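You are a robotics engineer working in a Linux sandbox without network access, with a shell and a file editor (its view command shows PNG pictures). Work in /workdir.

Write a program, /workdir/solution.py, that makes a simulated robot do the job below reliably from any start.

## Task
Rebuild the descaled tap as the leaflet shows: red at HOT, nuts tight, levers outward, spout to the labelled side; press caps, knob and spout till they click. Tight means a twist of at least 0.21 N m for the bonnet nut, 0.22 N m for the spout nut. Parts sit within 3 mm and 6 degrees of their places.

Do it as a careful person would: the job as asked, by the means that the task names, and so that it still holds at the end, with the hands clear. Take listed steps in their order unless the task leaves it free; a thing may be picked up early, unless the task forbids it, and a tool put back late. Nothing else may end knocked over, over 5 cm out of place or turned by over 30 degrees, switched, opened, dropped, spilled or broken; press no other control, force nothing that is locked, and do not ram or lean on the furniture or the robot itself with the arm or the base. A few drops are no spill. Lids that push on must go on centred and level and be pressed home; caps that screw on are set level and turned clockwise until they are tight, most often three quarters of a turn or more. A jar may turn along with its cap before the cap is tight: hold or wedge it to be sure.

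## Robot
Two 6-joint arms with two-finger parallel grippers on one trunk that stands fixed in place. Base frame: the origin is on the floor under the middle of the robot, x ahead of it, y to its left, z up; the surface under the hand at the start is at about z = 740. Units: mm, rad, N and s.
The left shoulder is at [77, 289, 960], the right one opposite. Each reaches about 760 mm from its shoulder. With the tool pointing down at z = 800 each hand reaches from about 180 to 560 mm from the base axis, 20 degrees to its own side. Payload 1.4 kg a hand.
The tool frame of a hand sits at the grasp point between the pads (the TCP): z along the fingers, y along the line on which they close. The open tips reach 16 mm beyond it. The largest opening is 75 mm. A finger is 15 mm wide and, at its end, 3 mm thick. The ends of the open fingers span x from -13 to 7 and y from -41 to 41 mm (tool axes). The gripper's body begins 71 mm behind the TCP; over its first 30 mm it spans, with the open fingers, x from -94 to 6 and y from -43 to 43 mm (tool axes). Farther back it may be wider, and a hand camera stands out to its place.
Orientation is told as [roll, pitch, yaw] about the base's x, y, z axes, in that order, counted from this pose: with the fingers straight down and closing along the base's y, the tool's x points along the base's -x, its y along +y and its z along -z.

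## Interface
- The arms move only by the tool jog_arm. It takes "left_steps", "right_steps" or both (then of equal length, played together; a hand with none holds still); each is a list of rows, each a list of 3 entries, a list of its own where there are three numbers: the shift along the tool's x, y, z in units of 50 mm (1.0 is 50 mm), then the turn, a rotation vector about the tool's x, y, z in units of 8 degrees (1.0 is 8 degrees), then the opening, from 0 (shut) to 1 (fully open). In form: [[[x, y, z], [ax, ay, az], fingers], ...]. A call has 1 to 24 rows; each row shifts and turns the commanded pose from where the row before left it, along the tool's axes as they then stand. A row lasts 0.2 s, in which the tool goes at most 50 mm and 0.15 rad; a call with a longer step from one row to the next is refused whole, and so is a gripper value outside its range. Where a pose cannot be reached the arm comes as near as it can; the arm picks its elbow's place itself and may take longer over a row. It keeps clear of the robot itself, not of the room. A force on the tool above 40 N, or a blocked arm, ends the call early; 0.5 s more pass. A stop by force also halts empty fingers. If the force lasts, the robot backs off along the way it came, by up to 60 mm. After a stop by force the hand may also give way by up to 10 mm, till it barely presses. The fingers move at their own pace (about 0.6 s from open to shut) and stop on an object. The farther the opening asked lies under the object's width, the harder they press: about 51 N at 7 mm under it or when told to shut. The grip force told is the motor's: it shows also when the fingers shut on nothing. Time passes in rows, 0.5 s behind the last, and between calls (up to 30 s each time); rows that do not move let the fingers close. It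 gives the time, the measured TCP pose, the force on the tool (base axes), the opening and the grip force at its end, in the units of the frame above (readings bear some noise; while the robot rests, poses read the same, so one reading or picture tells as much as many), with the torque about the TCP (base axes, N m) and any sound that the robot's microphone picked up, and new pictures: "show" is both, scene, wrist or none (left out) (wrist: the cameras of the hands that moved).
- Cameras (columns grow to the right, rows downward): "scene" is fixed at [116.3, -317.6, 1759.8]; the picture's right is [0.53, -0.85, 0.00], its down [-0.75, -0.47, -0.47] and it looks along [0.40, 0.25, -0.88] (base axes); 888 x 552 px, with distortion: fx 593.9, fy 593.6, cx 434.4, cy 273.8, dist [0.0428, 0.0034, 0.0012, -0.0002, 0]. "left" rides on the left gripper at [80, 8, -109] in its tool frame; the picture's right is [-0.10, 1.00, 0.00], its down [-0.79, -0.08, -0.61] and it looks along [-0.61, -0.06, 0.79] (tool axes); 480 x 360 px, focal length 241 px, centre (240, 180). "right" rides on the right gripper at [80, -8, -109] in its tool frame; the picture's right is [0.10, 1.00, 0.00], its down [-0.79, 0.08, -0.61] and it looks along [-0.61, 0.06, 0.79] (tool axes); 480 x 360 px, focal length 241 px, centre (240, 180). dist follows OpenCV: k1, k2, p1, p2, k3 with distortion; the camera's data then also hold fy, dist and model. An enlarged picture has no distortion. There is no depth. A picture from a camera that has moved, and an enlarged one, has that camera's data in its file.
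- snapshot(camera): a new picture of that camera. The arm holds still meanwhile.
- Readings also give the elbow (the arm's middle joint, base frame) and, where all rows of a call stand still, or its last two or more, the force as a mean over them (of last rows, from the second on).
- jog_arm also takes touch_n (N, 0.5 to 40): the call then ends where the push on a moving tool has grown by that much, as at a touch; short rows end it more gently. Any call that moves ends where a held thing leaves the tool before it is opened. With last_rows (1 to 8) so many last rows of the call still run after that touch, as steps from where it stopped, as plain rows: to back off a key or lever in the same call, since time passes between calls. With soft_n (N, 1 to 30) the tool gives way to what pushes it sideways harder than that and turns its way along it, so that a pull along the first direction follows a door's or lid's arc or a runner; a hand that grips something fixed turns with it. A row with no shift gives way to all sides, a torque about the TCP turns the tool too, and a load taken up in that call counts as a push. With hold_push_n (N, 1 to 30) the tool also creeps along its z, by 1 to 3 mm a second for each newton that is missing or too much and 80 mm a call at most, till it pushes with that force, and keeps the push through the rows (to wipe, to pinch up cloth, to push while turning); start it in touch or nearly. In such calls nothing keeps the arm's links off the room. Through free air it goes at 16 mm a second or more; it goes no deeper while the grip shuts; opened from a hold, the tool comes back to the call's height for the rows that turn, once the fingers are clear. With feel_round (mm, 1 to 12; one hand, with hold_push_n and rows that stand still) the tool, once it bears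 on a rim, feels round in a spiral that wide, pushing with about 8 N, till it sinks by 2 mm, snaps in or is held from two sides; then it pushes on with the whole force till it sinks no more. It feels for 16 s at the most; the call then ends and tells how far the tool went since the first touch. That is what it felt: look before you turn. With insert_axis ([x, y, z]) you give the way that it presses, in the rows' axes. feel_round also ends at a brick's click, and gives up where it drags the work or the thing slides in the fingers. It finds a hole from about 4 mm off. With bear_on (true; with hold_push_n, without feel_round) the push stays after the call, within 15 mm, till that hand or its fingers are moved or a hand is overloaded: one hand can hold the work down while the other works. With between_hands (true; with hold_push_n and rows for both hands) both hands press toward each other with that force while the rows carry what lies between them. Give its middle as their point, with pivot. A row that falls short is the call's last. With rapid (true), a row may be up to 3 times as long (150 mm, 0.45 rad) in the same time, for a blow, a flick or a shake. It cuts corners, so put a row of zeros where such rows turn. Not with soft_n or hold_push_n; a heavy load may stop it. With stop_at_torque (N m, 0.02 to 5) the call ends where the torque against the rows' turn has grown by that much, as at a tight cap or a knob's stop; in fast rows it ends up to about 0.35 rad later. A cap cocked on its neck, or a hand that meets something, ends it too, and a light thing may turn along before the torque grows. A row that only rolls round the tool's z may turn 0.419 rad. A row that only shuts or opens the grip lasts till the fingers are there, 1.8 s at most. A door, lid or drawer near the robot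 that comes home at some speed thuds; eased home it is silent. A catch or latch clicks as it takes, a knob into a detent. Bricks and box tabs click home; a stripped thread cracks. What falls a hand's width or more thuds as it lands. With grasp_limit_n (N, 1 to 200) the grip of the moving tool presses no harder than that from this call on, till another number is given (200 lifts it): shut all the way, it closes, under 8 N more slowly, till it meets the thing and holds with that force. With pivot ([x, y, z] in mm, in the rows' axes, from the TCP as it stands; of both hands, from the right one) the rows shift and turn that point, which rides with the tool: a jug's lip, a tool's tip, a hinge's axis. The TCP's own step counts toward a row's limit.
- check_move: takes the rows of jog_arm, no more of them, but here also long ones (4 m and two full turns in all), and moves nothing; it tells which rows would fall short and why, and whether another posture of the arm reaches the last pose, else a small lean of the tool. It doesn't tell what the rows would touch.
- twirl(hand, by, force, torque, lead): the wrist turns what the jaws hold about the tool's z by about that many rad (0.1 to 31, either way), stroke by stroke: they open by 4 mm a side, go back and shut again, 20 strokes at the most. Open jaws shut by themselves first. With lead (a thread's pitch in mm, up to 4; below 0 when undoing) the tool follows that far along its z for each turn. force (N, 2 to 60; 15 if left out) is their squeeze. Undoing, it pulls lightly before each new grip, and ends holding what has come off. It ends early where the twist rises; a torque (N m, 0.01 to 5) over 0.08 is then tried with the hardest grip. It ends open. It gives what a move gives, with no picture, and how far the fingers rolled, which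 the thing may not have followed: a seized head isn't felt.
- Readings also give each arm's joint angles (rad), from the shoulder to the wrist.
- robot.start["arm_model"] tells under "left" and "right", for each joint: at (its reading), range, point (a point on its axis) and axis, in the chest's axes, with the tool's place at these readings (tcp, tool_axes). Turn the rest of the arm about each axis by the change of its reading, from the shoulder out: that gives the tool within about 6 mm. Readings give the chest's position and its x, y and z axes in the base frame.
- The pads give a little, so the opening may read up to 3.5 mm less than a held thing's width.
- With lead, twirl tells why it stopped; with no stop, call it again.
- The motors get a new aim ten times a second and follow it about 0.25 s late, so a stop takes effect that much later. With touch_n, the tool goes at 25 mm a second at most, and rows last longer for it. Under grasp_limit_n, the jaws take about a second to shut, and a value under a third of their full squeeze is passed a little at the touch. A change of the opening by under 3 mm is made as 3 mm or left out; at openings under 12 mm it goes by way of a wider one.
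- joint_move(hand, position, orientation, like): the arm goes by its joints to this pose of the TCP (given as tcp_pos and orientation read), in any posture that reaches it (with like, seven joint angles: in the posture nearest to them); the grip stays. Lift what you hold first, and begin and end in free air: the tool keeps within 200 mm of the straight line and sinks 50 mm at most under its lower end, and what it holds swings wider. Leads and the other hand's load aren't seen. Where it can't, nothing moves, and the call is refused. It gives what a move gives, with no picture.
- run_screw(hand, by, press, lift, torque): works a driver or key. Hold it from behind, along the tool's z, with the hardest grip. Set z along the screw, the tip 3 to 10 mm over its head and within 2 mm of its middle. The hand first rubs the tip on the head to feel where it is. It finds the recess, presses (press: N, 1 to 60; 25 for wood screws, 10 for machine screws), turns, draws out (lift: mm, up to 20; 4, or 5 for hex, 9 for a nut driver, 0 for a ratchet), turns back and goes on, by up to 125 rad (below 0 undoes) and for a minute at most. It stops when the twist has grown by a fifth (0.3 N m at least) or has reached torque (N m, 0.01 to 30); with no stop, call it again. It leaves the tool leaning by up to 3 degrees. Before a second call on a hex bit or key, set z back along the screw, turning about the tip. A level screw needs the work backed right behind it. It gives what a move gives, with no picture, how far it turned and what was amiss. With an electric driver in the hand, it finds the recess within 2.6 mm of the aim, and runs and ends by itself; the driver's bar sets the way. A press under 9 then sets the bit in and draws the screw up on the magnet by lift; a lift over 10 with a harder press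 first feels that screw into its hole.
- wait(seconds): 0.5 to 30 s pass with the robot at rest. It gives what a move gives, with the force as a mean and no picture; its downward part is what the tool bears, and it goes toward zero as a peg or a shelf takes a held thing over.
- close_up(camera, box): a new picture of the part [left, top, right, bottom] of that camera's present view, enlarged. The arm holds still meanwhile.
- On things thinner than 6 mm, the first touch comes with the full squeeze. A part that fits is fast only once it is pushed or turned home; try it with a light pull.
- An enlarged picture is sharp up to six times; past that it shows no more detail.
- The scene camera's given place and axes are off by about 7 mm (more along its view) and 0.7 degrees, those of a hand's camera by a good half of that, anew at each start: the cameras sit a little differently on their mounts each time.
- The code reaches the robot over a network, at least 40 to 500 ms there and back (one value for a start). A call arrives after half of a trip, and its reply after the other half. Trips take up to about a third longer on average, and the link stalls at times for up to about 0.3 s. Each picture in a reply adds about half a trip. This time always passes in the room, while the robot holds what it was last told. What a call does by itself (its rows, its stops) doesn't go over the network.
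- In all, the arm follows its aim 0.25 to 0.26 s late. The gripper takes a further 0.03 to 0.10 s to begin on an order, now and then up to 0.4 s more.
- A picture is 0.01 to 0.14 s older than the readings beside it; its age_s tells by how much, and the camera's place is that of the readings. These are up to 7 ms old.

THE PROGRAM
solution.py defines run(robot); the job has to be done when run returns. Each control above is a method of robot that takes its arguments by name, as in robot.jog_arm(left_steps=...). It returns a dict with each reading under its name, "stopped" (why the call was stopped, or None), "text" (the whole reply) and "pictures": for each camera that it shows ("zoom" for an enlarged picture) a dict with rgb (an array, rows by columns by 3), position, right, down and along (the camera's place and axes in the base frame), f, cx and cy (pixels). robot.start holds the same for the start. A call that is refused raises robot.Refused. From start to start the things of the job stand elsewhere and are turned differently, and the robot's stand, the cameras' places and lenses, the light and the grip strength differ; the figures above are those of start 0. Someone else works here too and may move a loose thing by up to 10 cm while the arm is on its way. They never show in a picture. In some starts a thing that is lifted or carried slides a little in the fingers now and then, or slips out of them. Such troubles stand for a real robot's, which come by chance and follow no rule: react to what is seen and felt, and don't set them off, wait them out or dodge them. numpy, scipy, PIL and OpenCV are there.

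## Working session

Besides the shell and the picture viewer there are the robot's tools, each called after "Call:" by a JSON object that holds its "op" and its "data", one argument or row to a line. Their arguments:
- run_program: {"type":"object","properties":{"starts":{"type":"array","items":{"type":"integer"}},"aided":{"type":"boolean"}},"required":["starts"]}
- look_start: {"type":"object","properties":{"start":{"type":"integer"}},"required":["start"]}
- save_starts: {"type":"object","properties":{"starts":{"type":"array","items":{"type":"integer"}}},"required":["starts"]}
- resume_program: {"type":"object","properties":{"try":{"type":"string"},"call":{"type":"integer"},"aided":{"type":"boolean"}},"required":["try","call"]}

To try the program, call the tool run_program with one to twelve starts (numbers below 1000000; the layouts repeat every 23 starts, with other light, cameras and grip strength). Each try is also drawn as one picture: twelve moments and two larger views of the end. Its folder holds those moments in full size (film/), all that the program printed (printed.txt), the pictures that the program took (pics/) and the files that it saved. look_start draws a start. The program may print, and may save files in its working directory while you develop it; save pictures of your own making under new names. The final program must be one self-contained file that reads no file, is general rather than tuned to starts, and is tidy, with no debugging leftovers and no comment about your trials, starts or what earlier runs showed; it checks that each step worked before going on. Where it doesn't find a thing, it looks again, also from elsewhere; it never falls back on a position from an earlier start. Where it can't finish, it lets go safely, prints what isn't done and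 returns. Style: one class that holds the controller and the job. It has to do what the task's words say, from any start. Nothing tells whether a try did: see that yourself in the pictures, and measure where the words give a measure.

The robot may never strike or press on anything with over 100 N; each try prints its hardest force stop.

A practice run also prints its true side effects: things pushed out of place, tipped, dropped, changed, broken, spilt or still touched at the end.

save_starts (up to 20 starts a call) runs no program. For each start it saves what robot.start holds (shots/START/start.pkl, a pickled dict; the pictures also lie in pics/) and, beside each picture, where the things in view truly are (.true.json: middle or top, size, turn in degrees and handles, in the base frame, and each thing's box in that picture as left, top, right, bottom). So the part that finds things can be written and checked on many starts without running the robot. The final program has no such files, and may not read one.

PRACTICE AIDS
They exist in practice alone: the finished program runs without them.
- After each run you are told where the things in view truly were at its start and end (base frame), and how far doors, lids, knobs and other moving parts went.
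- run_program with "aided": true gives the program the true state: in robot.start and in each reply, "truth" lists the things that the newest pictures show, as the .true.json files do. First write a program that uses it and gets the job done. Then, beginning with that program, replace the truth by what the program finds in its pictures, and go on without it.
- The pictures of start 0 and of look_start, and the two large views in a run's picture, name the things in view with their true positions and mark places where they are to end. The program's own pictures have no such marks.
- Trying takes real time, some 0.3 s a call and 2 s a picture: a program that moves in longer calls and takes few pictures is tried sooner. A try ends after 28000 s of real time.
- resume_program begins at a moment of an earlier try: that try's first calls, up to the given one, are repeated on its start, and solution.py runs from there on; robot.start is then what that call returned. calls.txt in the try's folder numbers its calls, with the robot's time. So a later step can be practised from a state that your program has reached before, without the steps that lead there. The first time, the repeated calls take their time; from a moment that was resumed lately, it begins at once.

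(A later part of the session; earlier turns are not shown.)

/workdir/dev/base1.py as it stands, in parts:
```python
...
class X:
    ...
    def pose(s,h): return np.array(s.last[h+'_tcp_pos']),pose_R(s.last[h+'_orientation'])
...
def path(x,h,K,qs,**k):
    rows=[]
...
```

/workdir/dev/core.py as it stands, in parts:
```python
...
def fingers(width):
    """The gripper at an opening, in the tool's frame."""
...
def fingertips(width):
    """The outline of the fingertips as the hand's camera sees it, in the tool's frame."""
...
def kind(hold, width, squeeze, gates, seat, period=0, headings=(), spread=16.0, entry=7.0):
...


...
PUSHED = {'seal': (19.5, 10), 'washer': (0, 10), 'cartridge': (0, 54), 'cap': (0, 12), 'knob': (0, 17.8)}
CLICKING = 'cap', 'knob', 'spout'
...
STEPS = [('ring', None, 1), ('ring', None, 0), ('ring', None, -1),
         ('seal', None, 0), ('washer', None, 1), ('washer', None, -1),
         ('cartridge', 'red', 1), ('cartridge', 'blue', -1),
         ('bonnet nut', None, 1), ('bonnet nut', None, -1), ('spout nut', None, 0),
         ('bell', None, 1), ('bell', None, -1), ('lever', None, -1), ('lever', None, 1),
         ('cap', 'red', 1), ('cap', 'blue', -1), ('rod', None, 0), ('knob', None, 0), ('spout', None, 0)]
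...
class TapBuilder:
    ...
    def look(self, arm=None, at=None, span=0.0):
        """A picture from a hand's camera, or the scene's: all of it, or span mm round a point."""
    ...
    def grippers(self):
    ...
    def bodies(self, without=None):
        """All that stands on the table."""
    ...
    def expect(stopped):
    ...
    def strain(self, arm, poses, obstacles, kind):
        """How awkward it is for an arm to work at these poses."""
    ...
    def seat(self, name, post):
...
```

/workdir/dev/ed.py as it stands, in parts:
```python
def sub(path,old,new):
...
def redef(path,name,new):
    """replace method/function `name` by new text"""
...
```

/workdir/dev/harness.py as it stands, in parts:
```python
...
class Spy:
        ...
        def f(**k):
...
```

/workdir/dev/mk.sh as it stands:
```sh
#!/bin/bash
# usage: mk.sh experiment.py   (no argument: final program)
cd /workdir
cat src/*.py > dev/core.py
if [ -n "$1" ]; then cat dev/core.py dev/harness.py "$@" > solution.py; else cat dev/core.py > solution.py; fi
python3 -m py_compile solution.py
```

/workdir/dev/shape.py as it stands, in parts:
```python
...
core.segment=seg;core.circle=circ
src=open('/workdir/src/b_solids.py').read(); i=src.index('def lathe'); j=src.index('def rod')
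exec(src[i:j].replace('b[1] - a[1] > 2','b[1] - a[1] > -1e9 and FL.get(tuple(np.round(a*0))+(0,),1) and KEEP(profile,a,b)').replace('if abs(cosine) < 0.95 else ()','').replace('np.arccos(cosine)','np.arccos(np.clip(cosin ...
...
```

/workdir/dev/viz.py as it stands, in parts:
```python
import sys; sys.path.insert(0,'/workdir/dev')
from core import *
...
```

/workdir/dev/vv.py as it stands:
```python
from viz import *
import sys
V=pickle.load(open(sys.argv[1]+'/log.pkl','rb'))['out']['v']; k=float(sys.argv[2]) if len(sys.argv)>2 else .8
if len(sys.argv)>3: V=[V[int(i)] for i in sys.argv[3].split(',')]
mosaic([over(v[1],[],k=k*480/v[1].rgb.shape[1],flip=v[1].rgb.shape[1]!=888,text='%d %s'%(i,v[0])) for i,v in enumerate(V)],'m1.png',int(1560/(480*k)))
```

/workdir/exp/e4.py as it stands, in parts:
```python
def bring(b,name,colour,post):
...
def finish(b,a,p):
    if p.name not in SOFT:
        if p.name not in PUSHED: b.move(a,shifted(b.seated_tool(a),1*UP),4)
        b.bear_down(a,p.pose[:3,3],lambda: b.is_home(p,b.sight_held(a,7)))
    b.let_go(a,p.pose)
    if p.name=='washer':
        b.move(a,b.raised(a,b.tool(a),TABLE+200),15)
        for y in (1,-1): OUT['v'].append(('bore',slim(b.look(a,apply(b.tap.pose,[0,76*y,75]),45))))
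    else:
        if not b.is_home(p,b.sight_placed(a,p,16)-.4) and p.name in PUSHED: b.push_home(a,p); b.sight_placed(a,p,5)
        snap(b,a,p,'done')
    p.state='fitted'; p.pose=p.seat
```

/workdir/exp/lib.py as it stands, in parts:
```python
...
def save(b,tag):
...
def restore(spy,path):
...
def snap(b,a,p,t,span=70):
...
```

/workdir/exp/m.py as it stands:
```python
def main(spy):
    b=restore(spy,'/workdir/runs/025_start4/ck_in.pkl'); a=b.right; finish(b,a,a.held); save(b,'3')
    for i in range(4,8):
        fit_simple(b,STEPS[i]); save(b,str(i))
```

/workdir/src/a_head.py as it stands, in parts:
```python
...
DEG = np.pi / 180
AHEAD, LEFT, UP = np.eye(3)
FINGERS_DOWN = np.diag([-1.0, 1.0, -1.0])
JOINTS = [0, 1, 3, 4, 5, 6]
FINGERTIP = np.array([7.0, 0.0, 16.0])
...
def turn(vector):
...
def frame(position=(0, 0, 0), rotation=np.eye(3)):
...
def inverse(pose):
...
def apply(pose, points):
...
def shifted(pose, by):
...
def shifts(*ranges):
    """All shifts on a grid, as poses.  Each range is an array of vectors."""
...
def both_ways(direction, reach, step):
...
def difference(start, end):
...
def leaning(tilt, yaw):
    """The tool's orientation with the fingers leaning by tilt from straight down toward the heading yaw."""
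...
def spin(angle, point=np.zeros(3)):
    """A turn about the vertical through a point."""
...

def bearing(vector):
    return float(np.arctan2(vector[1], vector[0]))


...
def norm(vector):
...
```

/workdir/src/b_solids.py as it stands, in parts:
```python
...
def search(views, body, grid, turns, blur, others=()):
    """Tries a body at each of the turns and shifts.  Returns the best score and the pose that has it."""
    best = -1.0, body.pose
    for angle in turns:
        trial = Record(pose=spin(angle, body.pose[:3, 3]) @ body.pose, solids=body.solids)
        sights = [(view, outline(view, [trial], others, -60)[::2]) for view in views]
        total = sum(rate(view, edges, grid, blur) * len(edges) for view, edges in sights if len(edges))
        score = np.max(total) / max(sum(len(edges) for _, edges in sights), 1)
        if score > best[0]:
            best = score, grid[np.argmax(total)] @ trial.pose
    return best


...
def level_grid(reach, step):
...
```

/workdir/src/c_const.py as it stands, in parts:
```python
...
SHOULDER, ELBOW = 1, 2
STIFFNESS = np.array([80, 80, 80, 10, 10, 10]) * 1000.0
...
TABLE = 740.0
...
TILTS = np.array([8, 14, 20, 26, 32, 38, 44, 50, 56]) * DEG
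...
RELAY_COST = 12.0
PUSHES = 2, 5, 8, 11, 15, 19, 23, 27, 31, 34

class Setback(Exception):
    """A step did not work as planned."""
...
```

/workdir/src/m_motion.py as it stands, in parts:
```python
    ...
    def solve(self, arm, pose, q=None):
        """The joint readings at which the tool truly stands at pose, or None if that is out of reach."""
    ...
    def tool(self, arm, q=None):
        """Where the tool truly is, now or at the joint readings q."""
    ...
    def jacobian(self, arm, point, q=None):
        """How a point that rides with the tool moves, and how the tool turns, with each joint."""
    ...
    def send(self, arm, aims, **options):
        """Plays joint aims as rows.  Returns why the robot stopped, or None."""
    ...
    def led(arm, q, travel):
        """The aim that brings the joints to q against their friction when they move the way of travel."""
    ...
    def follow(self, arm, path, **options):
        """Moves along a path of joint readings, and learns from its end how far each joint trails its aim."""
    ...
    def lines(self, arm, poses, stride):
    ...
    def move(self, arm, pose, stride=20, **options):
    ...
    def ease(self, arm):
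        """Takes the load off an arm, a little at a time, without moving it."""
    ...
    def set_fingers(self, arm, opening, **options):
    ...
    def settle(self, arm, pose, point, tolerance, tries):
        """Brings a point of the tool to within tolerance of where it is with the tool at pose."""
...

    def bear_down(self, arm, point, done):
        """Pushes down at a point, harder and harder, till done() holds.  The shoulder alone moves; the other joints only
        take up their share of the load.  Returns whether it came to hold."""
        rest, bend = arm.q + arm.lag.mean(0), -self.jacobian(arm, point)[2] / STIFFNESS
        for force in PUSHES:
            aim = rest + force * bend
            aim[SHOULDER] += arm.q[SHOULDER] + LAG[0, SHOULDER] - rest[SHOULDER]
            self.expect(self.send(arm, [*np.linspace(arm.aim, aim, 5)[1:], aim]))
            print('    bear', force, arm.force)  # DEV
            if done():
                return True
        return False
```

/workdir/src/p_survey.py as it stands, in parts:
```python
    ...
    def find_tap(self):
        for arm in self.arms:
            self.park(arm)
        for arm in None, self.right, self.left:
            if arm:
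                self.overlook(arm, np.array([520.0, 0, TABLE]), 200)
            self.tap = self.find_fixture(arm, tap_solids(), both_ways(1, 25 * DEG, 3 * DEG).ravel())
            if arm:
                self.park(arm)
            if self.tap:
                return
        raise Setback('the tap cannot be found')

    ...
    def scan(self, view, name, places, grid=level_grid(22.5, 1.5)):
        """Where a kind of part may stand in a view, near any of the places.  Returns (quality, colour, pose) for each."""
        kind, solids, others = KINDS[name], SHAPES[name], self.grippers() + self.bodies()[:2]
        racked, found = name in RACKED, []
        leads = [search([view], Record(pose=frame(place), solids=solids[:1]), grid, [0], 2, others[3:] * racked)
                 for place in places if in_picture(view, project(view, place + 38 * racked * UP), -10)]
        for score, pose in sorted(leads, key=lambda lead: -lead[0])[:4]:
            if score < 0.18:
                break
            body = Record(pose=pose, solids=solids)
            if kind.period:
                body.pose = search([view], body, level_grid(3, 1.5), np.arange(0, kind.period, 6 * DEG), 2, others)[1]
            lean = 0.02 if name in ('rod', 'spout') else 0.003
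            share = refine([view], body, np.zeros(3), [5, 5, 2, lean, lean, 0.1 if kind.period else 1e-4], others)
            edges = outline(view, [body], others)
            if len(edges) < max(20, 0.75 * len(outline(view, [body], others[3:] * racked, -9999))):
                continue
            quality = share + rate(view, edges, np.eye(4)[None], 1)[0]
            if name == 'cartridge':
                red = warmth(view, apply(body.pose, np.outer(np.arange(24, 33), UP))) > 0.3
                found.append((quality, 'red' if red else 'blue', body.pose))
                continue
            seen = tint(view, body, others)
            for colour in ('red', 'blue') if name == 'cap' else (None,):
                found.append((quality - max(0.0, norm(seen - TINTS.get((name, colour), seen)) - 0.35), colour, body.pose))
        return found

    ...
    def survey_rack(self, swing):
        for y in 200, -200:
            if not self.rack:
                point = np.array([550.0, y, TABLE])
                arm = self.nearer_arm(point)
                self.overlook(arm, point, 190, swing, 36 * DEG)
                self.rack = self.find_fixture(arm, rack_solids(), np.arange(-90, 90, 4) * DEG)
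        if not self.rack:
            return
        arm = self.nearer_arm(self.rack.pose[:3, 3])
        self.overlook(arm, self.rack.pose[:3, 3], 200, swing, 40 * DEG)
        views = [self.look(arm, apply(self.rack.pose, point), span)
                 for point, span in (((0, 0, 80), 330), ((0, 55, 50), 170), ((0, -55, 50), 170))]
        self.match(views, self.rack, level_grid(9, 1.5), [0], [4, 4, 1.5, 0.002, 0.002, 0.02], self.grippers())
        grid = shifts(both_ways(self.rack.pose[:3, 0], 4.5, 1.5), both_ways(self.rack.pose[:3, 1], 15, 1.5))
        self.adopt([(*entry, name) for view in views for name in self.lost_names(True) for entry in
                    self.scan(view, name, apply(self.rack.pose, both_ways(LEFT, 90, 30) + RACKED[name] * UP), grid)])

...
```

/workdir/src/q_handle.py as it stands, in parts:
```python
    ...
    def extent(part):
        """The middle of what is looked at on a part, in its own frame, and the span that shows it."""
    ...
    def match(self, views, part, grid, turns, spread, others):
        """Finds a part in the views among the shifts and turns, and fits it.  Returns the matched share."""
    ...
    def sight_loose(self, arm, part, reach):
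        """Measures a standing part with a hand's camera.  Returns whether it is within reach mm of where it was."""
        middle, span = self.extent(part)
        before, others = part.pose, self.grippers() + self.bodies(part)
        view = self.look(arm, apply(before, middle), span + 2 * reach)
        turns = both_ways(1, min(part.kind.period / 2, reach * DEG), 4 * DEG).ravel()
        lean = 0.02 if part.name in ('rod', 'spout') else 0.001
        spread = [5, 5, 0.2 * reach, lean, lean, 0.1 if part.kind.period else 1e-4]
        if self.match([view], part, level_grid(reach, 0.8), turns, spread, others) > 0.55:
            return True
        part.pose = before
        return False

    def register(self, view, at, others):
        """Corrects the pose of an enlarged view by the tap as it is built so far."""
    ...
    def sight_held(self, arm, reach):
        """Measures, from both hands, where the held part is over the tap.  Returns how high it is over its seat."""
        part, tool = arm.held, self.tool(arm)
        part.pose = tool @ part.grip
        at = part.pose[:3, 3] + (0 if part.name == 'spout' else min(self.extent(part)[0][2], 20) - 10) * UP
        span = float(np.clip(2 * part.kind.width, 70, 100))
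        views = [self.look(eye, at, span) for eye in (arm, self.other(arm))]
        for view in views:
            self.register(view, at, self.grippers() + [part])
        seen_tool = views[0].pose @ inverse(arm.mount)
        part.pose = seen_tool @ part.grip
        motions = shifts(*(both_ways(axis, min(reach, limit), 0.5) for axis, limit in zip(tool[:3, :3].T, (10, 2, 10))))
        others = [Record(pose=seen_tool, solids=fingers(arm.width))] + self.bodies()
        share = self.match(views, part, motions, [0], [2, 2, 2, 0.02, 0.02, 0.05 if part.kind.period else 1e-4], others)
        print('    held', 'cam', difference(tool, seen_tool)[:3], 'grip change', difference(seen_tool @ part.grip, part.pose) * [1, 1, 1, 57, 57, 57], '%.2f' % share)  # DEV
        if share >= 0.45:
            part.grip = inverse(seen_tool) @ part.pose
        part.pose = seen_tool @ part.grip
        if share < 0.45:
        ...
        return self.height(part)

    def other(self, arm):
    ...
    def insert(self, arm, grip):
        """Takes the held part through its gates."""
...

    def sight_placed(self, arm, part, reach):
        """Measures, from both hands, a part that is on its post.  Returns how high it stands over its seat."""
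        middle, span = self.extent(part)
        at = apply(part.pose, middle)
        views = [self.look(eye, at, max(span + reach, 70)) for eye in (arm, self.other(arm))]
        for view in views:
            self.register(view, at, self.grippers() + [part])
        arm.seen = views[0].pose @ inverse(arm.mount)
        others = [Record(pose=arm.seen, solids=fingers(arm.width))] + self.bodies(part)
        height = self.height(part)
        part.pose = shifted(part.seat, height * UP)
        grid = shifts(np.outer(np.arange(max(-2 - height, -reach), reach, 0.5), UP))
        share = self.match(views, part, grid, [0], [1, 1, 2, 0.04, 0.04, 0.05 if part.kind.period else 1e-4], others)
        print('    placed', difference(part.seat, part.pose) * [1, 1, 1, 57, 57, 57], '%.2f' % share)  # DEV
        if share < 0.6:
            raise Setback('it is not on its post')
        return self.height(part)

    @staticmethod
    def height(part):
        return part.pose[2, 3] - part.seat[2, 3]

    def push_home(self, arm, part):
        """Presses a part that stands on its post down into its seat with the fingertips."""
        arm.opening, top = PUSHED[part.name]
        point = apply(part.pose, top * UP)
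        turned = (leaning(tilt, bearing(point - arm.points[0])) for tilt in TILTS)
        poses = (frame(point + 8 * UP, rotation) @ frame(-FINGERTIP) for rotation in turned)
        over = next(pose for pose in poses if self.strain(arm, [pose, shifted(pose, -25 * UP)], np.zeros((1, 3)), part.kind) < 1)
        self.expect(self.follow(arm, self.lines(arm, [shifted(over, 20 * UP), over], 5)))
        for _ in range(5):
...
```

```bash
cd /workdir && grep -n "search(\|\.match(\|find_fixture(" src/*.py | cut -c1-220; python3 - <<'E'
import sys; sys.path.insert(0,'/workdir/dev')
from ed import *
sub('src/b_solids.py','''    for angle in turns:
        trial = Record(pose=spin(angle, body.pose[:3, 3]) @ body.pose, solids=body.solids)''','''    for vector in turns:
        trial = Record(pose=frame(body.pose[:3, 3], turn(vector) @ body.pose[:3, :3]), solids=body.solids)''')
sub('src/a_head.py',"JOINTS =","""UNTURNED = np.zeros((1, 3))
TIPPED = np.vstack([UNTURNED] + [[np.cos(a), np.sin(a), 0] for a in np.arange(6) * np.pi / 3]) * 9 * DEG
JOINTS =""")
sub('src/p_survey.py',"both_ways(1, 25 * DEG, 3 * DEG).ravel())","both_ways(UP, 25 * DEG, 3 * DEG))")
sub('src/p_survey.py',"grid, [0], 2, others[3:]","grid, UNTURNED, 2, others[3:]")
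sub('src/p_survey.py',"np.arange(0, kind.period, 6 * DEG), 2","both_ways(UP, kind.period / 2, 6 * DEG), 2")
sub('src/p_survey.py',"np.arange(-90, 90, 4) * DEG)","both_ways(UP, 90 * DEG, 4 * DEG))")
sub('src/p_survey.py',"level_grid(9, 1.5), [0], ","level_grid(9, 1.5), UNTURNED, ")
sub('src/q_handle.py',"both_ways(1, min(part.kind.period / 2, reach * DEG), 4 * DEG).ravel()","both_ways(UP, min(part.kind.period / 2, reach * DEG), 4 * DEG)")
sub('src/q_handle.py',"motions, [0], ","motions, UNTURNED, ")
sub('src/q_handle.py',"grid, [0], ","grid, TIPPED, ")
E
dev/mk.sh exp/lib.py exp/e4.py exp/m.py
```

```text
src/b_solids.py:296:def search(views, body, grid, turns, blur, others=()):
src/p_survey.py:12:    def find_fixture(self, arm, solids, turns):
src/p_survey.py:18:            body.pose = search([view], body, grid, turns, 2, others)[1]
src/p_survey.py:38:            self.tap = self.find_fixture(arm, tap_solids(), both_ways(1, 25 * DEG, 3 * DEG).ravel())
src/p_survey.py:86:        leads = [search([view], Record(pose=frame(place), solids=solids[:1]), grid, [0], 2, others[3:] * racked)
src/p_survey.py:93:                body.pose = search([view], body, level_grid(3, 1.5), np.arange(0, kind.period, 6 * DEG), 2, others)[1]
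src/p_survey.py:136:                self.rack = self.find_fixture(arm, rack_solids(), np.arange(-90, 90, 4) * DEG)
src/p_survey.py:143:        self.match(views, self.rack, level_grid(9, 1.5), [0], [4, 4, 1.5, 0.002, 0.002, 0.02], self.grippers())
src/q_handle.py:16:        part.pose = search(views, part, grid, turns, blur, others)[1]
src/q_handle.py:29:        if self.match([view], part, level_grid(reach, 0.8), turns, spread, others) > 0.55:
src/q_handle.py:60:        share = self.match(views, part, motions, [0], [2, 2, 2, 0.02, 0.02, 0.05 if part.kind.period else 1e-4], others)
src/q_handle.py:201:        share = self.match(views, part, grid, [0], [1, 1, 2, 0.04, 0.04, 0.05 if part.kind.period else 1e-4], others)
```

Call:
{"op": "resume_program", "data": {
  "try": "025_start4",
  "call": 257
}}

```text
start 4: the program ran to its end; ended at 640 s after 43 calls; force stops 0; side effects: tap seal is still touched; picture: runs/029_start4/film.png
truly, at the start (base frame, mm): trim ring middle [406.0, -224.0, 744.0], turned -99.0 degrees; trim ring middle [378.0, -322.0, 744.0], turned -89.0 degrees; trim ring middle [421.0, -468.0, 744.0], turned -68.0 degrees; seat washer middle [407.0, 106.0, 745.0], turned -110.0 degrees; red cartridge middle [585.0, 220.0, 791.0], turned -90.0 degrees; valve bell middle [456.0, -318.0, 761.0], turned -94.0 degrees; tap lever middle [654.0, -234.0, 746.0], turned -107.0 degrees; seat washer middle [395.0, 159.0, 745.0], turned -57.0 degrees; blue cartridge middle [585.0, 275.0, 791.0], turned -90.0 degrees; valve bell middle [466.0, -394.0, 761.0], turned -99.0 degrees; tap lever middle [647.0, -447.0, 746.0], turned -127.0 degrees; spout seal middle [421.0, 46.0, 745.0], turned -59.0 degrees; lift rod middle [585.0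, 165.0, 785.0], turned -90.0 degrees; bonnet nut middle [490.0, 169.0, 747.0], turned -106.0 degrees; red index cap middle [553.0, -404.0, 746.0], turned -92.0 degrees; bonnet nut middle [437.0, 271.0, 747.0], turned -120.0 degrees
truly, at the end (base frame, mm): trim ring middle [519.0, -101.0, 794.0], turned -101.0 degrees; trim ring middle [519.0, -24.0, 794.0], turned -54.0 degrees; trim ring middle [520.0, -176.0, 794.0], turned -29.0 degrees; seat washer middle [407.0, 106.0, 745.0], turned -110.0 degrees; red cartridge middle [585.0, 220.0, 791.0], turned -90.0 degrees; valve bell middle [456.0, -318.0, 761.0], turned -94.0 degrees; tap lever middle [654.0, -234.0, 746.0], turned -107.0 degrees; seat washer middle [395.0, 159.0, 745.0], turned -57.0 degrees; blue cartridge middle [585.0, 275.0, 791.0], turned -90.0 degrees; valve bell middle [466.0, -394.0, 761.0], turned -99.0 degrees; tap lever middle [647.0, -447.0, 746.0], turned -127.0 degrees; spout seal middle [521.0, -102.0, 822.0], turned -85.0 degrees; lift rod middle [585.0, 165.0, 785.0], turned -90.0 degrees; bonnet nut middle [490.0, 169.0, 747.0], turned -106.0 degrees; red index cap middle [553.0, -404.0, 746.0], turned -92.0 degrees; blue index cap middle [533.0, -327.0, 746.0], turned -83.0 degrees
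    placed [ 0.37  0.22 11.23 13.77 10.3   0.55] 0.96
    placed [ 0.36  0.22 11.25 13.9  10.38  0.56] 0.96
    aim [ 1.41 -0.77  0.  ] -8.636519729760494
    placed [ 0.33  0.17 11.21 13.73 10.51  0.56] 0.95
    aim [0.22 1.44 0.  ] -8.584522062651672
    placed [ 0.15 -0.12 11.01 13.88  9.7   0.64] 0.98
    aim [ 1.13 -0.13  0.  ] -9.560839551083745
    placed [ 0.29  0.11 11.2  13.59 10.56  0.54] 0.96
    aim [-0.91  0.71  0.  ] -10.34285795216067
    placed [ 0.27  0.13 11.19 13.67 10.35  0.55] 0.95
    aim [ 0.91 -0.7   0.  ] -10.820209893710057
      dip lead 27 left 2.1 [-3.1 -1.3 -0.7]
      dip lead 31 left 1.1 [-0.9 -0.3  1. ]
    bear 2 [1.5 1.5 3.4]
    placed [ 0.35  0.49 -1.12  0.4   1.22  0.  ] 0.55
Traceback (most recent call last):
  File "solution.py", line 1502, in run
    try: main(spy)
         ~~~~^^^^^
  File "solution.py", line 1561, in main
    b=restore(spy,'/workdir/runs/025_start4/ck_in.pkl'); a=b.right; finish(b,a,a.held); save(b,'3')
                                                                    ~~~~~~^^^^^^^^^^^^
  File "solution.py", line 1557, in finish
    if not b.is_home(p,b.sight_placed(a,p,16)-.4) and p.name in PUSHED: b.push_home(a,p); b.sight_placed(a,p,5)
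                                                                        ~~~~~~~~~~~^^^^^
  File "solution.py", line 1453, in push_home
    self.bear_down(arm, point, lambda: self.is_home(part, self.sight_placed(arm, part, 12)))
    ~~~~~~~~~~~~~~^^^^^^^^^^^^^^^^^^^^^^^^^^^^^^^^^^^^^^^^^^^^^^^^^^^^^^^^^^^^^^^^^^^^^^^^^^
  File "solution.py", line 796, in bear_down
    if done():
       ~~~~^^
  File "solution.py", line 1453, in <lambda>
    self.bear_down(arm, point, lambda: self.is_home(part, self.sight_placed(arm, part, 12)))
                                                          ~~~~~~~~~~~~~~~~~^^^^^^^^^^^^^^^
  File "solution.py", line 1428, in sight_placed
    raise Setback('it is not on its post')
<run_path>.Setback: it is not on its post
calls 300 sim t 639.2 real 41 cpu 5
```

```bash
cd /workdir && python3 dev/nv.py runs/029_start4;  python3 dev/nv.py runs/029_start4 2,3,22,23,26,27 1.05
```

```text
0:r/ring/0.83 1:r/ring/0.93 2:m/seal/0.96 3:m/seal/0.96 4:r/ring/0.89 5:r/ring/0.94 6:m/seal/0.96 7:m/seal/0.96 8:r/ring/0.82 9:r/ring/0.95 10:m/seal/0.95 11:m/seal/0.95 12:r/ring/0.80 13:r/ring/0.94 14:m/seal/0.98 15:m/seal/0.98 16:r/ring/0.82 17:r/ring/0.94 18:m/seal/0.96 19:m/seal/0.96 20:r/ring/0.83 21:r/ring/0.94 22:m/seal/0.95 23:m/seal/0.95 24:r/ring/0.83 25:r/ring/0.94 26:m/seal/0.55 27:m/seal/0.55
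```

View /workdir/m1.png

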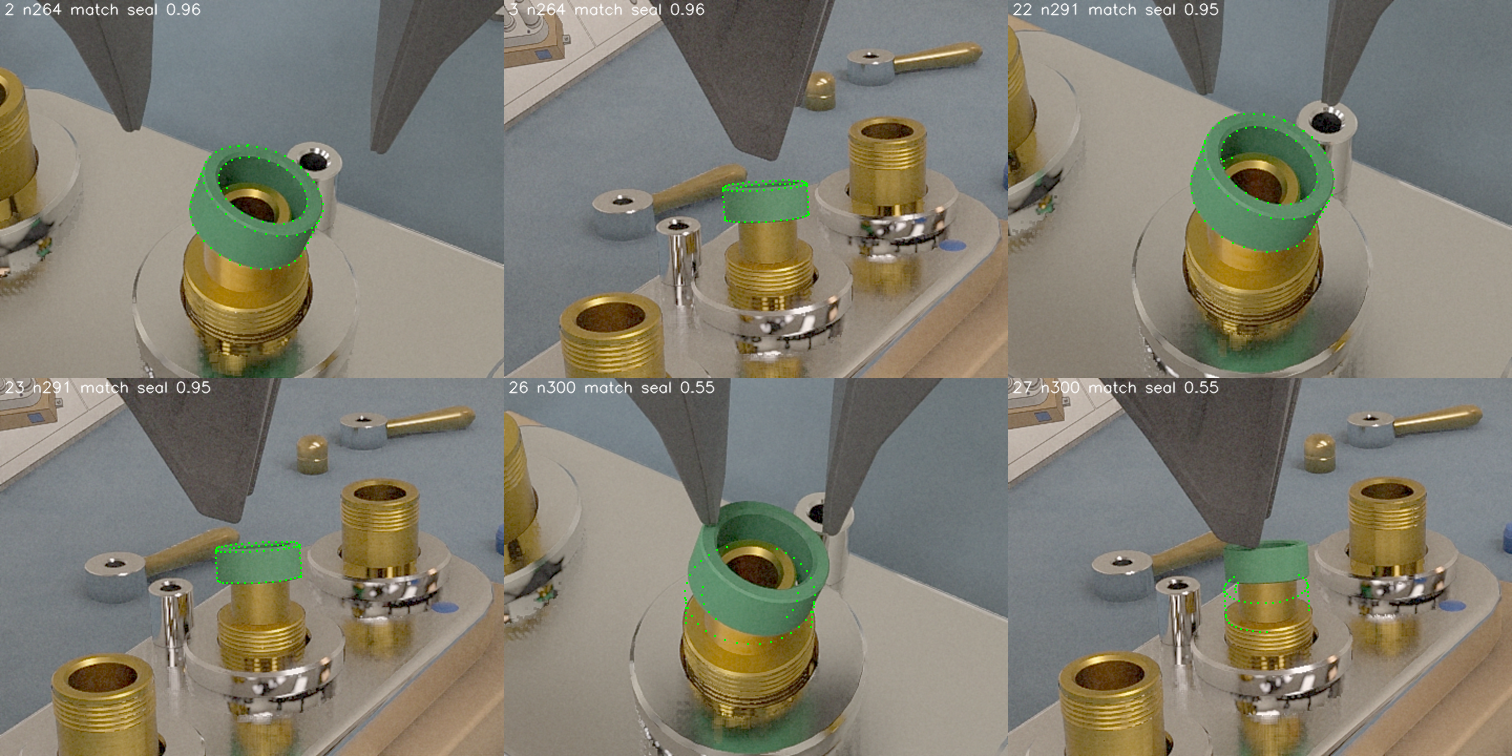

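```bash
cd /workdir && python3 - <<'E'
import sys; sys.path.insert(0,'/workdir/dev')
from ed import *
sub('src/m_motion.py',"def bear_down(self, arm, point, done):","def bear_down(self, arm, point, done, limit=PUSHES[-1]):")
sub('src/m_motion.py',"for force in PUSHES:","for force in PUSHES[PUSHES <= limit]:")
sub('src/c_const.py',"PUSHES = 2, 5, 8, 11, 15, 19, 23, 27, 31, 34","PUSHES = np.array([2, 5, 8, 11, 15, 19, 23, 27, 31, 34])")
sub('src/a_head.py',"def bearing(",'''def lean_of(pose):
    return float(np.arccos(min(pose[2, 2], 1.0)))


def bearing(''')
redef('src/q_handle.py','sight_placed','''
    def sight_placed(self, arm, part, reach):
        """Measures, from both hands, a part that is on its post.  Returns how high it stands over its seat."""
        middle, span = self.extent(part)
        at = apply(part.pose, middle)
        views = [self.look(eye, at, max(span + reach, 70)) for eye in (arm, self.other(arm))]
        for view in views:
            self.register(view, at, self.grippers() + [part])
        arm.seen = views[0].pose @ inverse(arm.mount)
        others = [Record(pose=arm.seen, solids=fingers(arm.width))] + self.bodies(part)
        spread, fits = [1, 1, 2, 0.06, 0.06, 0.05 if part.kind.period else 1e-4], [(0.0, part.pose)]
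        guesses = [part.pose] + [shifted(part.seat, max(self.height(part) + step, 0) * UP) for step in both_ways(1, reach, 5).ravel()]
        for part.pose in guesses:
            turns = TIPPED if len(fits) == 1 else 1.5 * TIPPED
            fits.append((self.match(views, part, shifts(both_ways(UP, 3, 0.5)), turns, spread, others), part.pose))
            if fits[-1][0] > 0.85:
                break
        share, part.pose = max(fits, key=lambda fit: fit[0])
        print('    placed', difference(part.seat, part.pose) * [1, 1, 1, 57, 57, 57], np.array([f[0] for f in fits[1:]]))  # DEV
        if share < 0.62:
            raise Setback('it is not on its post')
        return self.height(part)

    def tip_height(self, arm):
        """How high the fingertips are over the table, as the hand's camera sees it."""
        at = apply(self.tool(arm), FINGERTIP)
        view = self.look(arm, at, 90)
        self.register(view, at, self.grippers() + self.bodies()[1:])
        return apply(view.pose @ inverse(arm.mount), FINGERTIP)[2]
''')
redef('src/q_handle.py','push_home','''
    def push_home(self, arm, part, limit):
        """Presses a part that stands on its post down with the fingertips."""
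        arm.opening, top = PUSHED[part.name]
        point = apply(part.pose, top * UP)
        turned = (leaning(tilt, bearing(point - arm.points[0])) for tilt in TILTS)
        poses = (frame(point + 8 * UP, rotation) @ frame(-FINGERTIP) for rotation in turned)
        over = next(pose for pose in poses if self.strain(arm, [pose, shifted(pose, -25 * UP)], np.zeros((1, 3)), part.kind) < 1)
        self.expect(self.follow(arm, self.lines(arm, [shifted(over, 15 * UP), over], 5)))
        for attempt in range(6):
            ahead = self.sight_placed(arm, part, 0) / 4
            dip = self.jacobian(arm, point)[:3, SHOULDER]
            step = apply(part.pose, top * UP) - apply(arm.seen, FINGERTIP) - ahead * UP
            aside = step - step[2] * dip / dip[2]
            print('    aim', aside, step[2])  # DEV
            if norm(aside) < 0.7 + 0.15 * attempt:
                break
            self.settle(arm, shifted(self.tool(arm), 0.8 * aside), FINGERTIP, (0.4, 0.4, 2.0), 5)
        self.dip(arm, -step[2] - ahead - 1)

        def home():
            part.pose = shifted(part.seat, min(self.height(part), self.tip_height(arm) - part.seat[2, 3] - top) * UP)
            print('      tip at %.1f' % self.height(part))  # DEV
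            return self.is_home(part, 0.3)

        self.bear_down(arm, point, home, limit)
        self.ease(arm)
        self.expect(self.move(arm, shifted(self.tool(arm), 25 * UP), 7))

    def see_home(self, arm, part):
        """Checks that a part which was let go of is in its seat, and presses it home if it is not."""
        for attempt in range(6):
            self.sight_placed(arm, part, 15)
            if self.is_home(part, 1.5) and lean_of(part.pose) < 5 * DEG:
                return
            if part.name not in PUSHED:
                break
            self.push_home(arm, part, 5 + 3 * attempt if lean_of(part.pose) > 8 * DEG else PUSHES[-1])
        raise Setback('it does not go home')
''')
redef('src/q_handle.py','is_home','''
    def is_home(self, part, tolerance):
        return 'click' in self.heard if part.name in CLICKING else self.height(part) < tolerance
''')
sub('exp/e4.py',"lambda: b.is_home(p,b.sight_held(a,7))","lambda: (b.sight_held(a,7),b.is_home(p,.8))[1]")
sub('exp/e4.py',"if not b.is_home(p,b.sight_placed(a,p,16)-.4) and p.name in PUSHED: b.push_home(a,p); b.sight_placed(a,p,5)","b.see_home(a,p)")
E
dev/mk.sh exp/lib.py exp/e4.py exp/m.py
```

```text
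(no output)
```

Call:
{"op": "resume_program", "data": {
  "try": "025_start4",
  "call": 257
}}

```text
start 4: the program ran to its end; ended at 1045 s after 312 calls; force stops 0; side effects: none; picture: runs/030_start4/film.png
truly, at the start (base frame, mm): trim ring middle [406.0, -224.0, 744.0], turned -99.0 degrees; trim ring middle [378.0, -322.0, 744.0], turned -89.0 degrees; trim ring middle [421.0, -468.0, 744.0], turned -68.0 degrees; seat washer middle [407.0, 106.0, 745.0], turned -110.0 degrees; red cartridge middle [585.0, 220.0, 791.0], turned -90.0 degrees; valve bell middle [456.0, -318.0, 761.0], turned -94.0 degrees; tap lever middle [654.0, -234.0, 746.0], turned -107.0 degrees; seat washer middle [395.0, 159.0, 745.0], turned -57.0 degrees; blue cartridge middle [585.0, 275.0, 791.0], turned -90.0 degrees; valve bell middle [466.0, -394.0, 761.0], turned -99.0 degrees; tap lever middle [647.0, -447.0, 746.0], turned -127.0 degrees; spout seal middle [421.0, 46.0, 745.0], turned -59.0 degrees; lift rod middle [585.0, 165.0, 785.0], turned -90.0 degrees; bonnet nut middle [490.0, 169.0, 747.0], turned -106.0 degrees; red index cap middle [553.0, -404.0, 746.0], turned -92.0 degrees; bonnet nut middle [437.0, 271.0, 747.0], turned -120.0 degrees
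truly, at the end (base frame, mm): trim ring middle [519.0, -101.0, 794.0], turned -101.0 degrees; trim ring middle [519.0, -24.0, 794.0], turned -54.0 degrees; trim ring middle [520.0, -176.0, 794.0], turned -29.0 degrees; seat washer middle [520.0, -177.0, 801.0], turned -141.0 degrees; red cartridge middle [520.0, -24.0, 834.0], turned -117.0 degrees; valve bell middle [456.0, -318.0, 761.0], turned -94.0 degrees; tap lever middle [654.0, -234.0, 746.0], turned -107.0 degrees; blue cartridge middle [521.0, -176.0, 834.0], turned -133.0 degrees; valve bell middle [466.0, -394.0, 761.0], turned -99.0 degrees; tap lever middle [647.0, -447.0, 746.0], turned -127.0 degrees; spout seal middle [520.0, -100.0, 811.0], turned -84.0 degrees; lift rod middle [585.0, 165.0, 785.0], turned -90.0 degrees; bonnet nut middle [490.0, 169.0, 747.0], turned -106.0 degrees; red index cap middle [553.0, -404.0, 746.0], turned -92.0 degrees; bonnet nut middle [437.0, 271.0, 747.0], turned -120.0 degrees; blue index cap middle [533.0, -327.0, 746.0], turned -83.0 degrees
.14 -0.44  0.45  0.4  -0.  ] 0.95
    gate 80 sunk 11.9 at -4.0 [-0.44  0.91  0.   -0.75  2.31 -0.  ]
== checkpoint in6 call 493 t 941.9
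    bear 2 [ 1.  -0.5  4.2]
    held cam [ 0.54 -1.14  1.89] grip change [-0.   -0.   -0.1   0.16  0.19 -0.  ] 0.95
    bear 5 [-0.8  0.1  5.7]
    held cam [ 0.45 -1.93  2.4 ] grip change [ 0.03 -0.14 -0.11 -0.11  0.1   0.  ] 0.94
    bear 8 [-0.9  1.1  8.1]
    held cam [ 1.18 -2.04  3.66] grip change [-0.06  0.11  0.02  0.23  0.12 -0.  ] 0.92
    bear 11 [-1.3  1.3 11.6]
    held cam [ 2.58 -1.02  4.35] grip change [-0.06  0.04  0.08 -0.04  0.05  0.  ] 0.97
    placed [  -0.42    0.99    0.37   -1.32    2.36 -117.83] [0.96]
== checkpoint 6 call 512 t 960.9
## cartridge -1 left  tilt 50
    take 40 [571.2  278.27 763.73] [ 0.62 -4.91 36.41  0.26  0.3  -0.16]
    take 14 [571.16 278.05 763.48] [-0.75 -2.11 12.49 -0.14  0.37 -0.18]
    take 3 [570.89 278.6  762.88] [ 1.39 -0.45  4.85  0.18  0.01 -0.08]
    settled [-0.79 -0.47 -0.33  0.23  0.74 -0.03]
    width 13.7 39.9
    held cam [-6.24 -2.7  -2.24] grip change [ 1.75 -1.53  1.66  0.15 -0.16  0.  ] 0.86
    line_up 80 h -0.3 [12.27  4.99  4.31 -0.61 -1.16  0.01]
    held cam [-4.5  -3.64 -2.58] grip change [-1.07  1.47  0.22  0.16 -0.    0.  ] 0.87
    line_up 80 h 5.0 [-0.96 -0.83 -0.   -0.53  0.4   0.  ]
    held cam [-4.16 -3.82 -2.97] grip change [-0.24  0.37  0.08 -0.02 -0.08 -0.  ] 0.85
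    line_up 80 h 5.3 [-0.38 -0.1  -0.   -0.39  0.42  0.  ]
      dip lead 27 left 3.5 [-7.   6.1  1.1]
      dip lead 31 left 3.1 [-5.5  5.9  1.8]
      dip lead 35 left 2.0 [-6.4  6.8  3.2]
    held cam [-4.44 -1.99 -0.08] grip change [ 1.06 -1.72 -0.51  0.18  0.43  0.  ] 0.87
    gate 80 sunk 11.0 at -3.4 [-0.26  0.21  0.    1.48  0.45  0.  ]
== checkpoint in7 call 547 t 1020.4
    bear 2 [-4.1  4.5  4. ]
    held cam [-4.26 -1.9   0.52] grip change [-0.11  0.04  0.01  0.08  0.15 -0.  ] 0.87
    bear 5 [0.2 0.4 7.5]
    held cam [-2.84 -1.23  1.55] grip change [-0.14  0.12 -0.01  0.2   0.21 -0.  ] 0.88
    bear 8 [-0.4  0.7 10.7]
    held cam [-2.05 -1.12  2.92] grip change [-0.05  0.03  0.08  0.12  0.18 -0.  ] 0.91
    bear 11 [-3.8  2.7 13.8]
    held cam [-0.52 -2.44  5.4 ] grip change [-0.17  0.09  0.57  0.03  0.16 -0.  ] 0.92
    bear 15 [-0.4 -0.6 17.6]
    held cam [-0.39 -0.68  2.88] grip change [ 0.99 -1.44  0.38  0.4   0.49  0.  ] 0.70
    placed [-0.63  0.43  0.6   1.67  2.18 -0.  ] [0.69 0.88]
== checkpoint 7 call 569 t 1043.2
calls 569 sim t 1043.2 real 401 cpu 51
```

```bash
cd /workdir && grep -v "held cam\|dip lead\|take " runs/030_start4/printed.txt | head -78 | cut -c1-130; python3 dev/vv.py runs/030_start4 0.5
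```

```text
    placed [ 0.17  0.24 10.6  18.25  9.14 -1.21] [0.45 0.6  0.98]
    placed [ 0.08 -0.04 10.4  18.58  9.16 -1.18] [0.98]
    aim [ 2.73 -0.68  0.  ] -6.676213720305384
    placed [ 0.21  0.19 10.58 18.41  9.38 -1.23] [0.98]
    aim [0.53 1.98 0.  ] -6.3701074949484
    placed [ 0.1  -0.07 10.29 18.86  9.   -1.13] [0.96]
    aim [1.87 0.94 0.  ] -7.787727002669186
    placed [ 0.2   0.23 10.62 18.45  9.62 -1.27] [0.95]
    aim [-0.42  1.58  0.  ] -7.655911674335044
    placed [ 0.08  0.17 10.51 18.37  9.29 -1.22] [0.96]
    aim [0.01 0.44 0.  ] -7.700274174447998
    bear 2 [-0.7  0.6  4.8]
      tip at 10.5
    bear 5 [-5.3 -1.7  5.8]
      tip at 10.5
    placed [-0.23  0.14  9.85 15.04  9.46 -0.77] [0.97]
    placed [ 0.13  0.33  9.91 14.85 10.39 -0.91] [0.97]
    aim [ 2.78 -0.15  0.  ] -6.942556511070961
    placed [ 0.08  0.33  9.81 14.23  9.65 -0.87] [0.96]
    aim [0.   0.23 0.  ] -5.646542520849067
    bear 2 [-3.4 -1.   2.7]
      tip at 9.8
    bear 5 [-0.9 -0.1  5.2]
      tip at 9.8
    bear 8 [-1.6 -1.7  8.2]
      tip at 7.0
    placed [ 0.04 -0.31  7.36  1.74 -2.76  0.  ] [1.]
    placed [ 0.15 -0.14  7.55  1.46 -2.45  0.01] [0.99]
    aim [4.86 1.   0.  ] -16.399378723119554
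    placed [ 0.09 -0.16  7.53  1.43 -2.42  0.01] [0.99]
    aim [ 1.6  -2.44  0.  ] -16.93698526933312
    placed [ 0.13 -0.19  7.49  1.51 -2.33  0.  ] [0.98]
    aim [-0.12  0.84  0.  ] -17.835108934618802
    bear 2 [-5.6 -3.2  2.4]
      tip at 6.7
    bear 5 [ 3.6  2.2 11.1]
      tip at 5.3
    bear 8 [-0.5 -0.5 10.2]
      tip at 5.1
    bear 11 [-2.9 -2.3 10.9]
      tip at 5.1
    bear 15 [ 1.3  1.3 15.6]
      tip at -0.8
    placed [ 0.62  0.26 -0.11  0.23 -0.32  0.  ] [0.97]
== checkpoint 3 call 352 t 698.2
## washer 1 right  tilt 26
    settled [ 0.24  0.41 -0.42 -0.39 -0.81  0.03]
    width 13.7 4.0
    line_up 80 h 13.9 [ 0.15 -1.13 -9.86 -0.73  0.18  0.1 ]
    line_up 80 h 2.0 [-1.3   0.77 -0.    0.44  0.51  0.09]
    line_up 80 h 2.6 [-1.29 -0.56 -0.    0.08  0.51  0.08]
    line_up 80 h 2.3 [ 0.02 -0.3  -0.    0.38  0.19  0.08]
== checkpoint in4 call 396 t 781.3
== checkpoint 4 call 403 t 790.4
## washer -1 right  tilt 20
    settled [-0.16  0.37 -0.56 -0.69 -0.71  0.01]
    width 13.3 5.0
    line_up 80 h 10.6 [ 1.47 -0.91 -6.6   0.35  0.75  0.12]
    line_up 80 h 2.2 [-0.54 -0.79 -0.    0.84  0.53  0.13]
    line_up 80 h 2.6 [-0.32  0.28 -0.    1.13  0.6   0.19]
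== checkpoint in5 call 440 t 859.0
== checkpoint 5 call 447 t 868.0
## cartridge 1 left  tilt 26
    settled [-0.55 -0.52  0.34 -0.45  0.21  0.08]
    width 14.1 31.9
    line_up 80 h 15.3 [  4.     6.1  -11.26   0.21  -0.04   0.12]
    line_up 80 h 3.8 [-0.31 -1.89 -0.   -0.55  0.18  0.18]
    line_up 80 h 5.6 [ 0.23  1.49 -0.    0.38 -0.05  0.21]
    line_up 80 h 5.8 [ 0.03 -0.11 -0.   -0.17 -0.06  0.26]
    gate 80 sunk 11.9 at -4.0 [-0.44  0.91  0.   -0.75  2.31 -0.  ]
== checkpoint in6 call 493 t 941.9
    bear 2 [ 1.  -0.5  4.2]
    bear 5 [-0.8  0.1  5.7]
    bear 8 [-0.9  1.1  8.1]
    bear 11 [-1.3  1.3 11.6]
    placed [  -0.42    0.99    0.37   -1.32    2.36 -117.83] [0.96]
== checkpoint 6 call 512 t 960.9
## cartridge -1 left  tilt 50
```

View /workdir/m1.png

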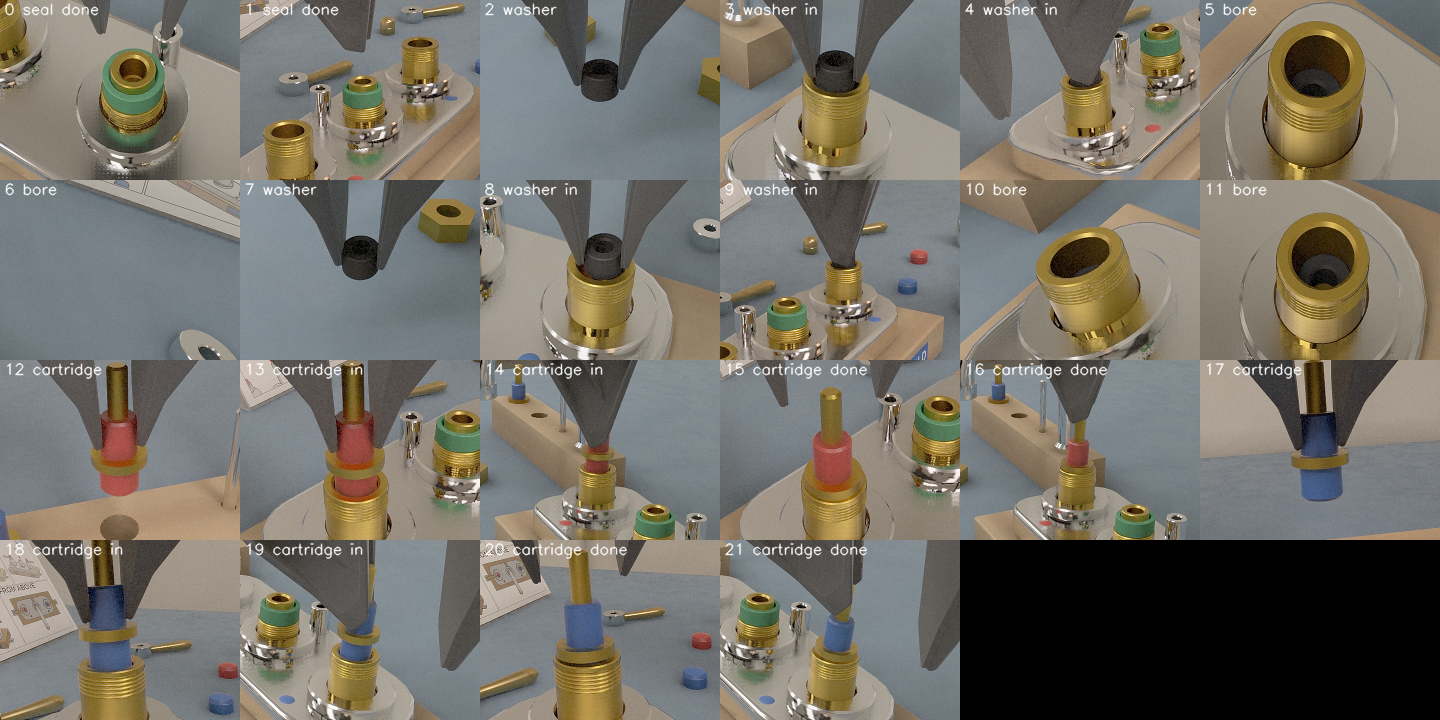

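```bash
cd /workdir && cat > exp/m.py <<'E'
def stroke(b,a,axis,start,a0,a1,force,n=4,**o):
    path=[];q=a.q
    for ang in np.linspace(a0,a1,n+1):
        q=b.solve(a,spin(ang,axis)@start,q); path.append(q)
    aims=[b.led(a,q,q-p)-force*b.jacobian(a,axis,q)[2]/STIFFNESS for p,q in zip(path,path[1:])]
    st=b.send(a,aims+aims[-1:],**o)
    d=difference(spin(a1,axis)@start@frame(apply(inverse(start),axis)),b.tool(a)@frame(apply(inverse(start),axis)))
    print('   at %.0f'%(a1/DEG),'off',d*[1,1,1,57,57,57],'lag',((aims[-1]-a.q)*1000).round(),'T',a.torque,'F',a.force.round(),'w',a.width,st or '')
    return (aims[-1]-a.q)[5]
def main(spy):
    b=restore(spy,'/workdir/runs/030_start4/ck_7.pkl')
    a,p,g2=bring(b,*STEPS[8]); b.insert(a,g2); snap(b,a,p,'in'); save(b,'in8')
    b.dip(a,p.pose[2,3]-TABLE-78); print('h',b.sight_held(a,7)); save(b,'on8')
    axis=(b.tool(a)@p.grip)[:3,3]; start=b.tool(a); print('lag',a.lag[:,5])
    for k in range(12):
        tight=False
        for ang in np.arange(0,-60,-15)*DEG:
            if abs(stroke(b,a,axis,start,ang,ang-15*DEG,2))>.065: tight=True; break
        b.ease(a); b.set_fingers(a,50); p.state='loose'; a.held=None
        if tight: break
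        b.follow(a,[b.solve(a,spin(x,axis)@start,a.q) for x in np.linspace(-60,0,10)[1:]*DEG])
        h0=b.height(p); h=b.sight_placed(a,p,3); start=shifted(start,(h-h0)*UP); axis=axis+(h-h0)*UP
        b.set_fingers(a,0); print('regrip',a.width,a.grip)
    snap(b,a,p,'done'); b.sight_placed(a,p,3)
E
dev/mk.sh exp/lib.py exp/e4.py exp/m.py
```

```text
(no output)
```

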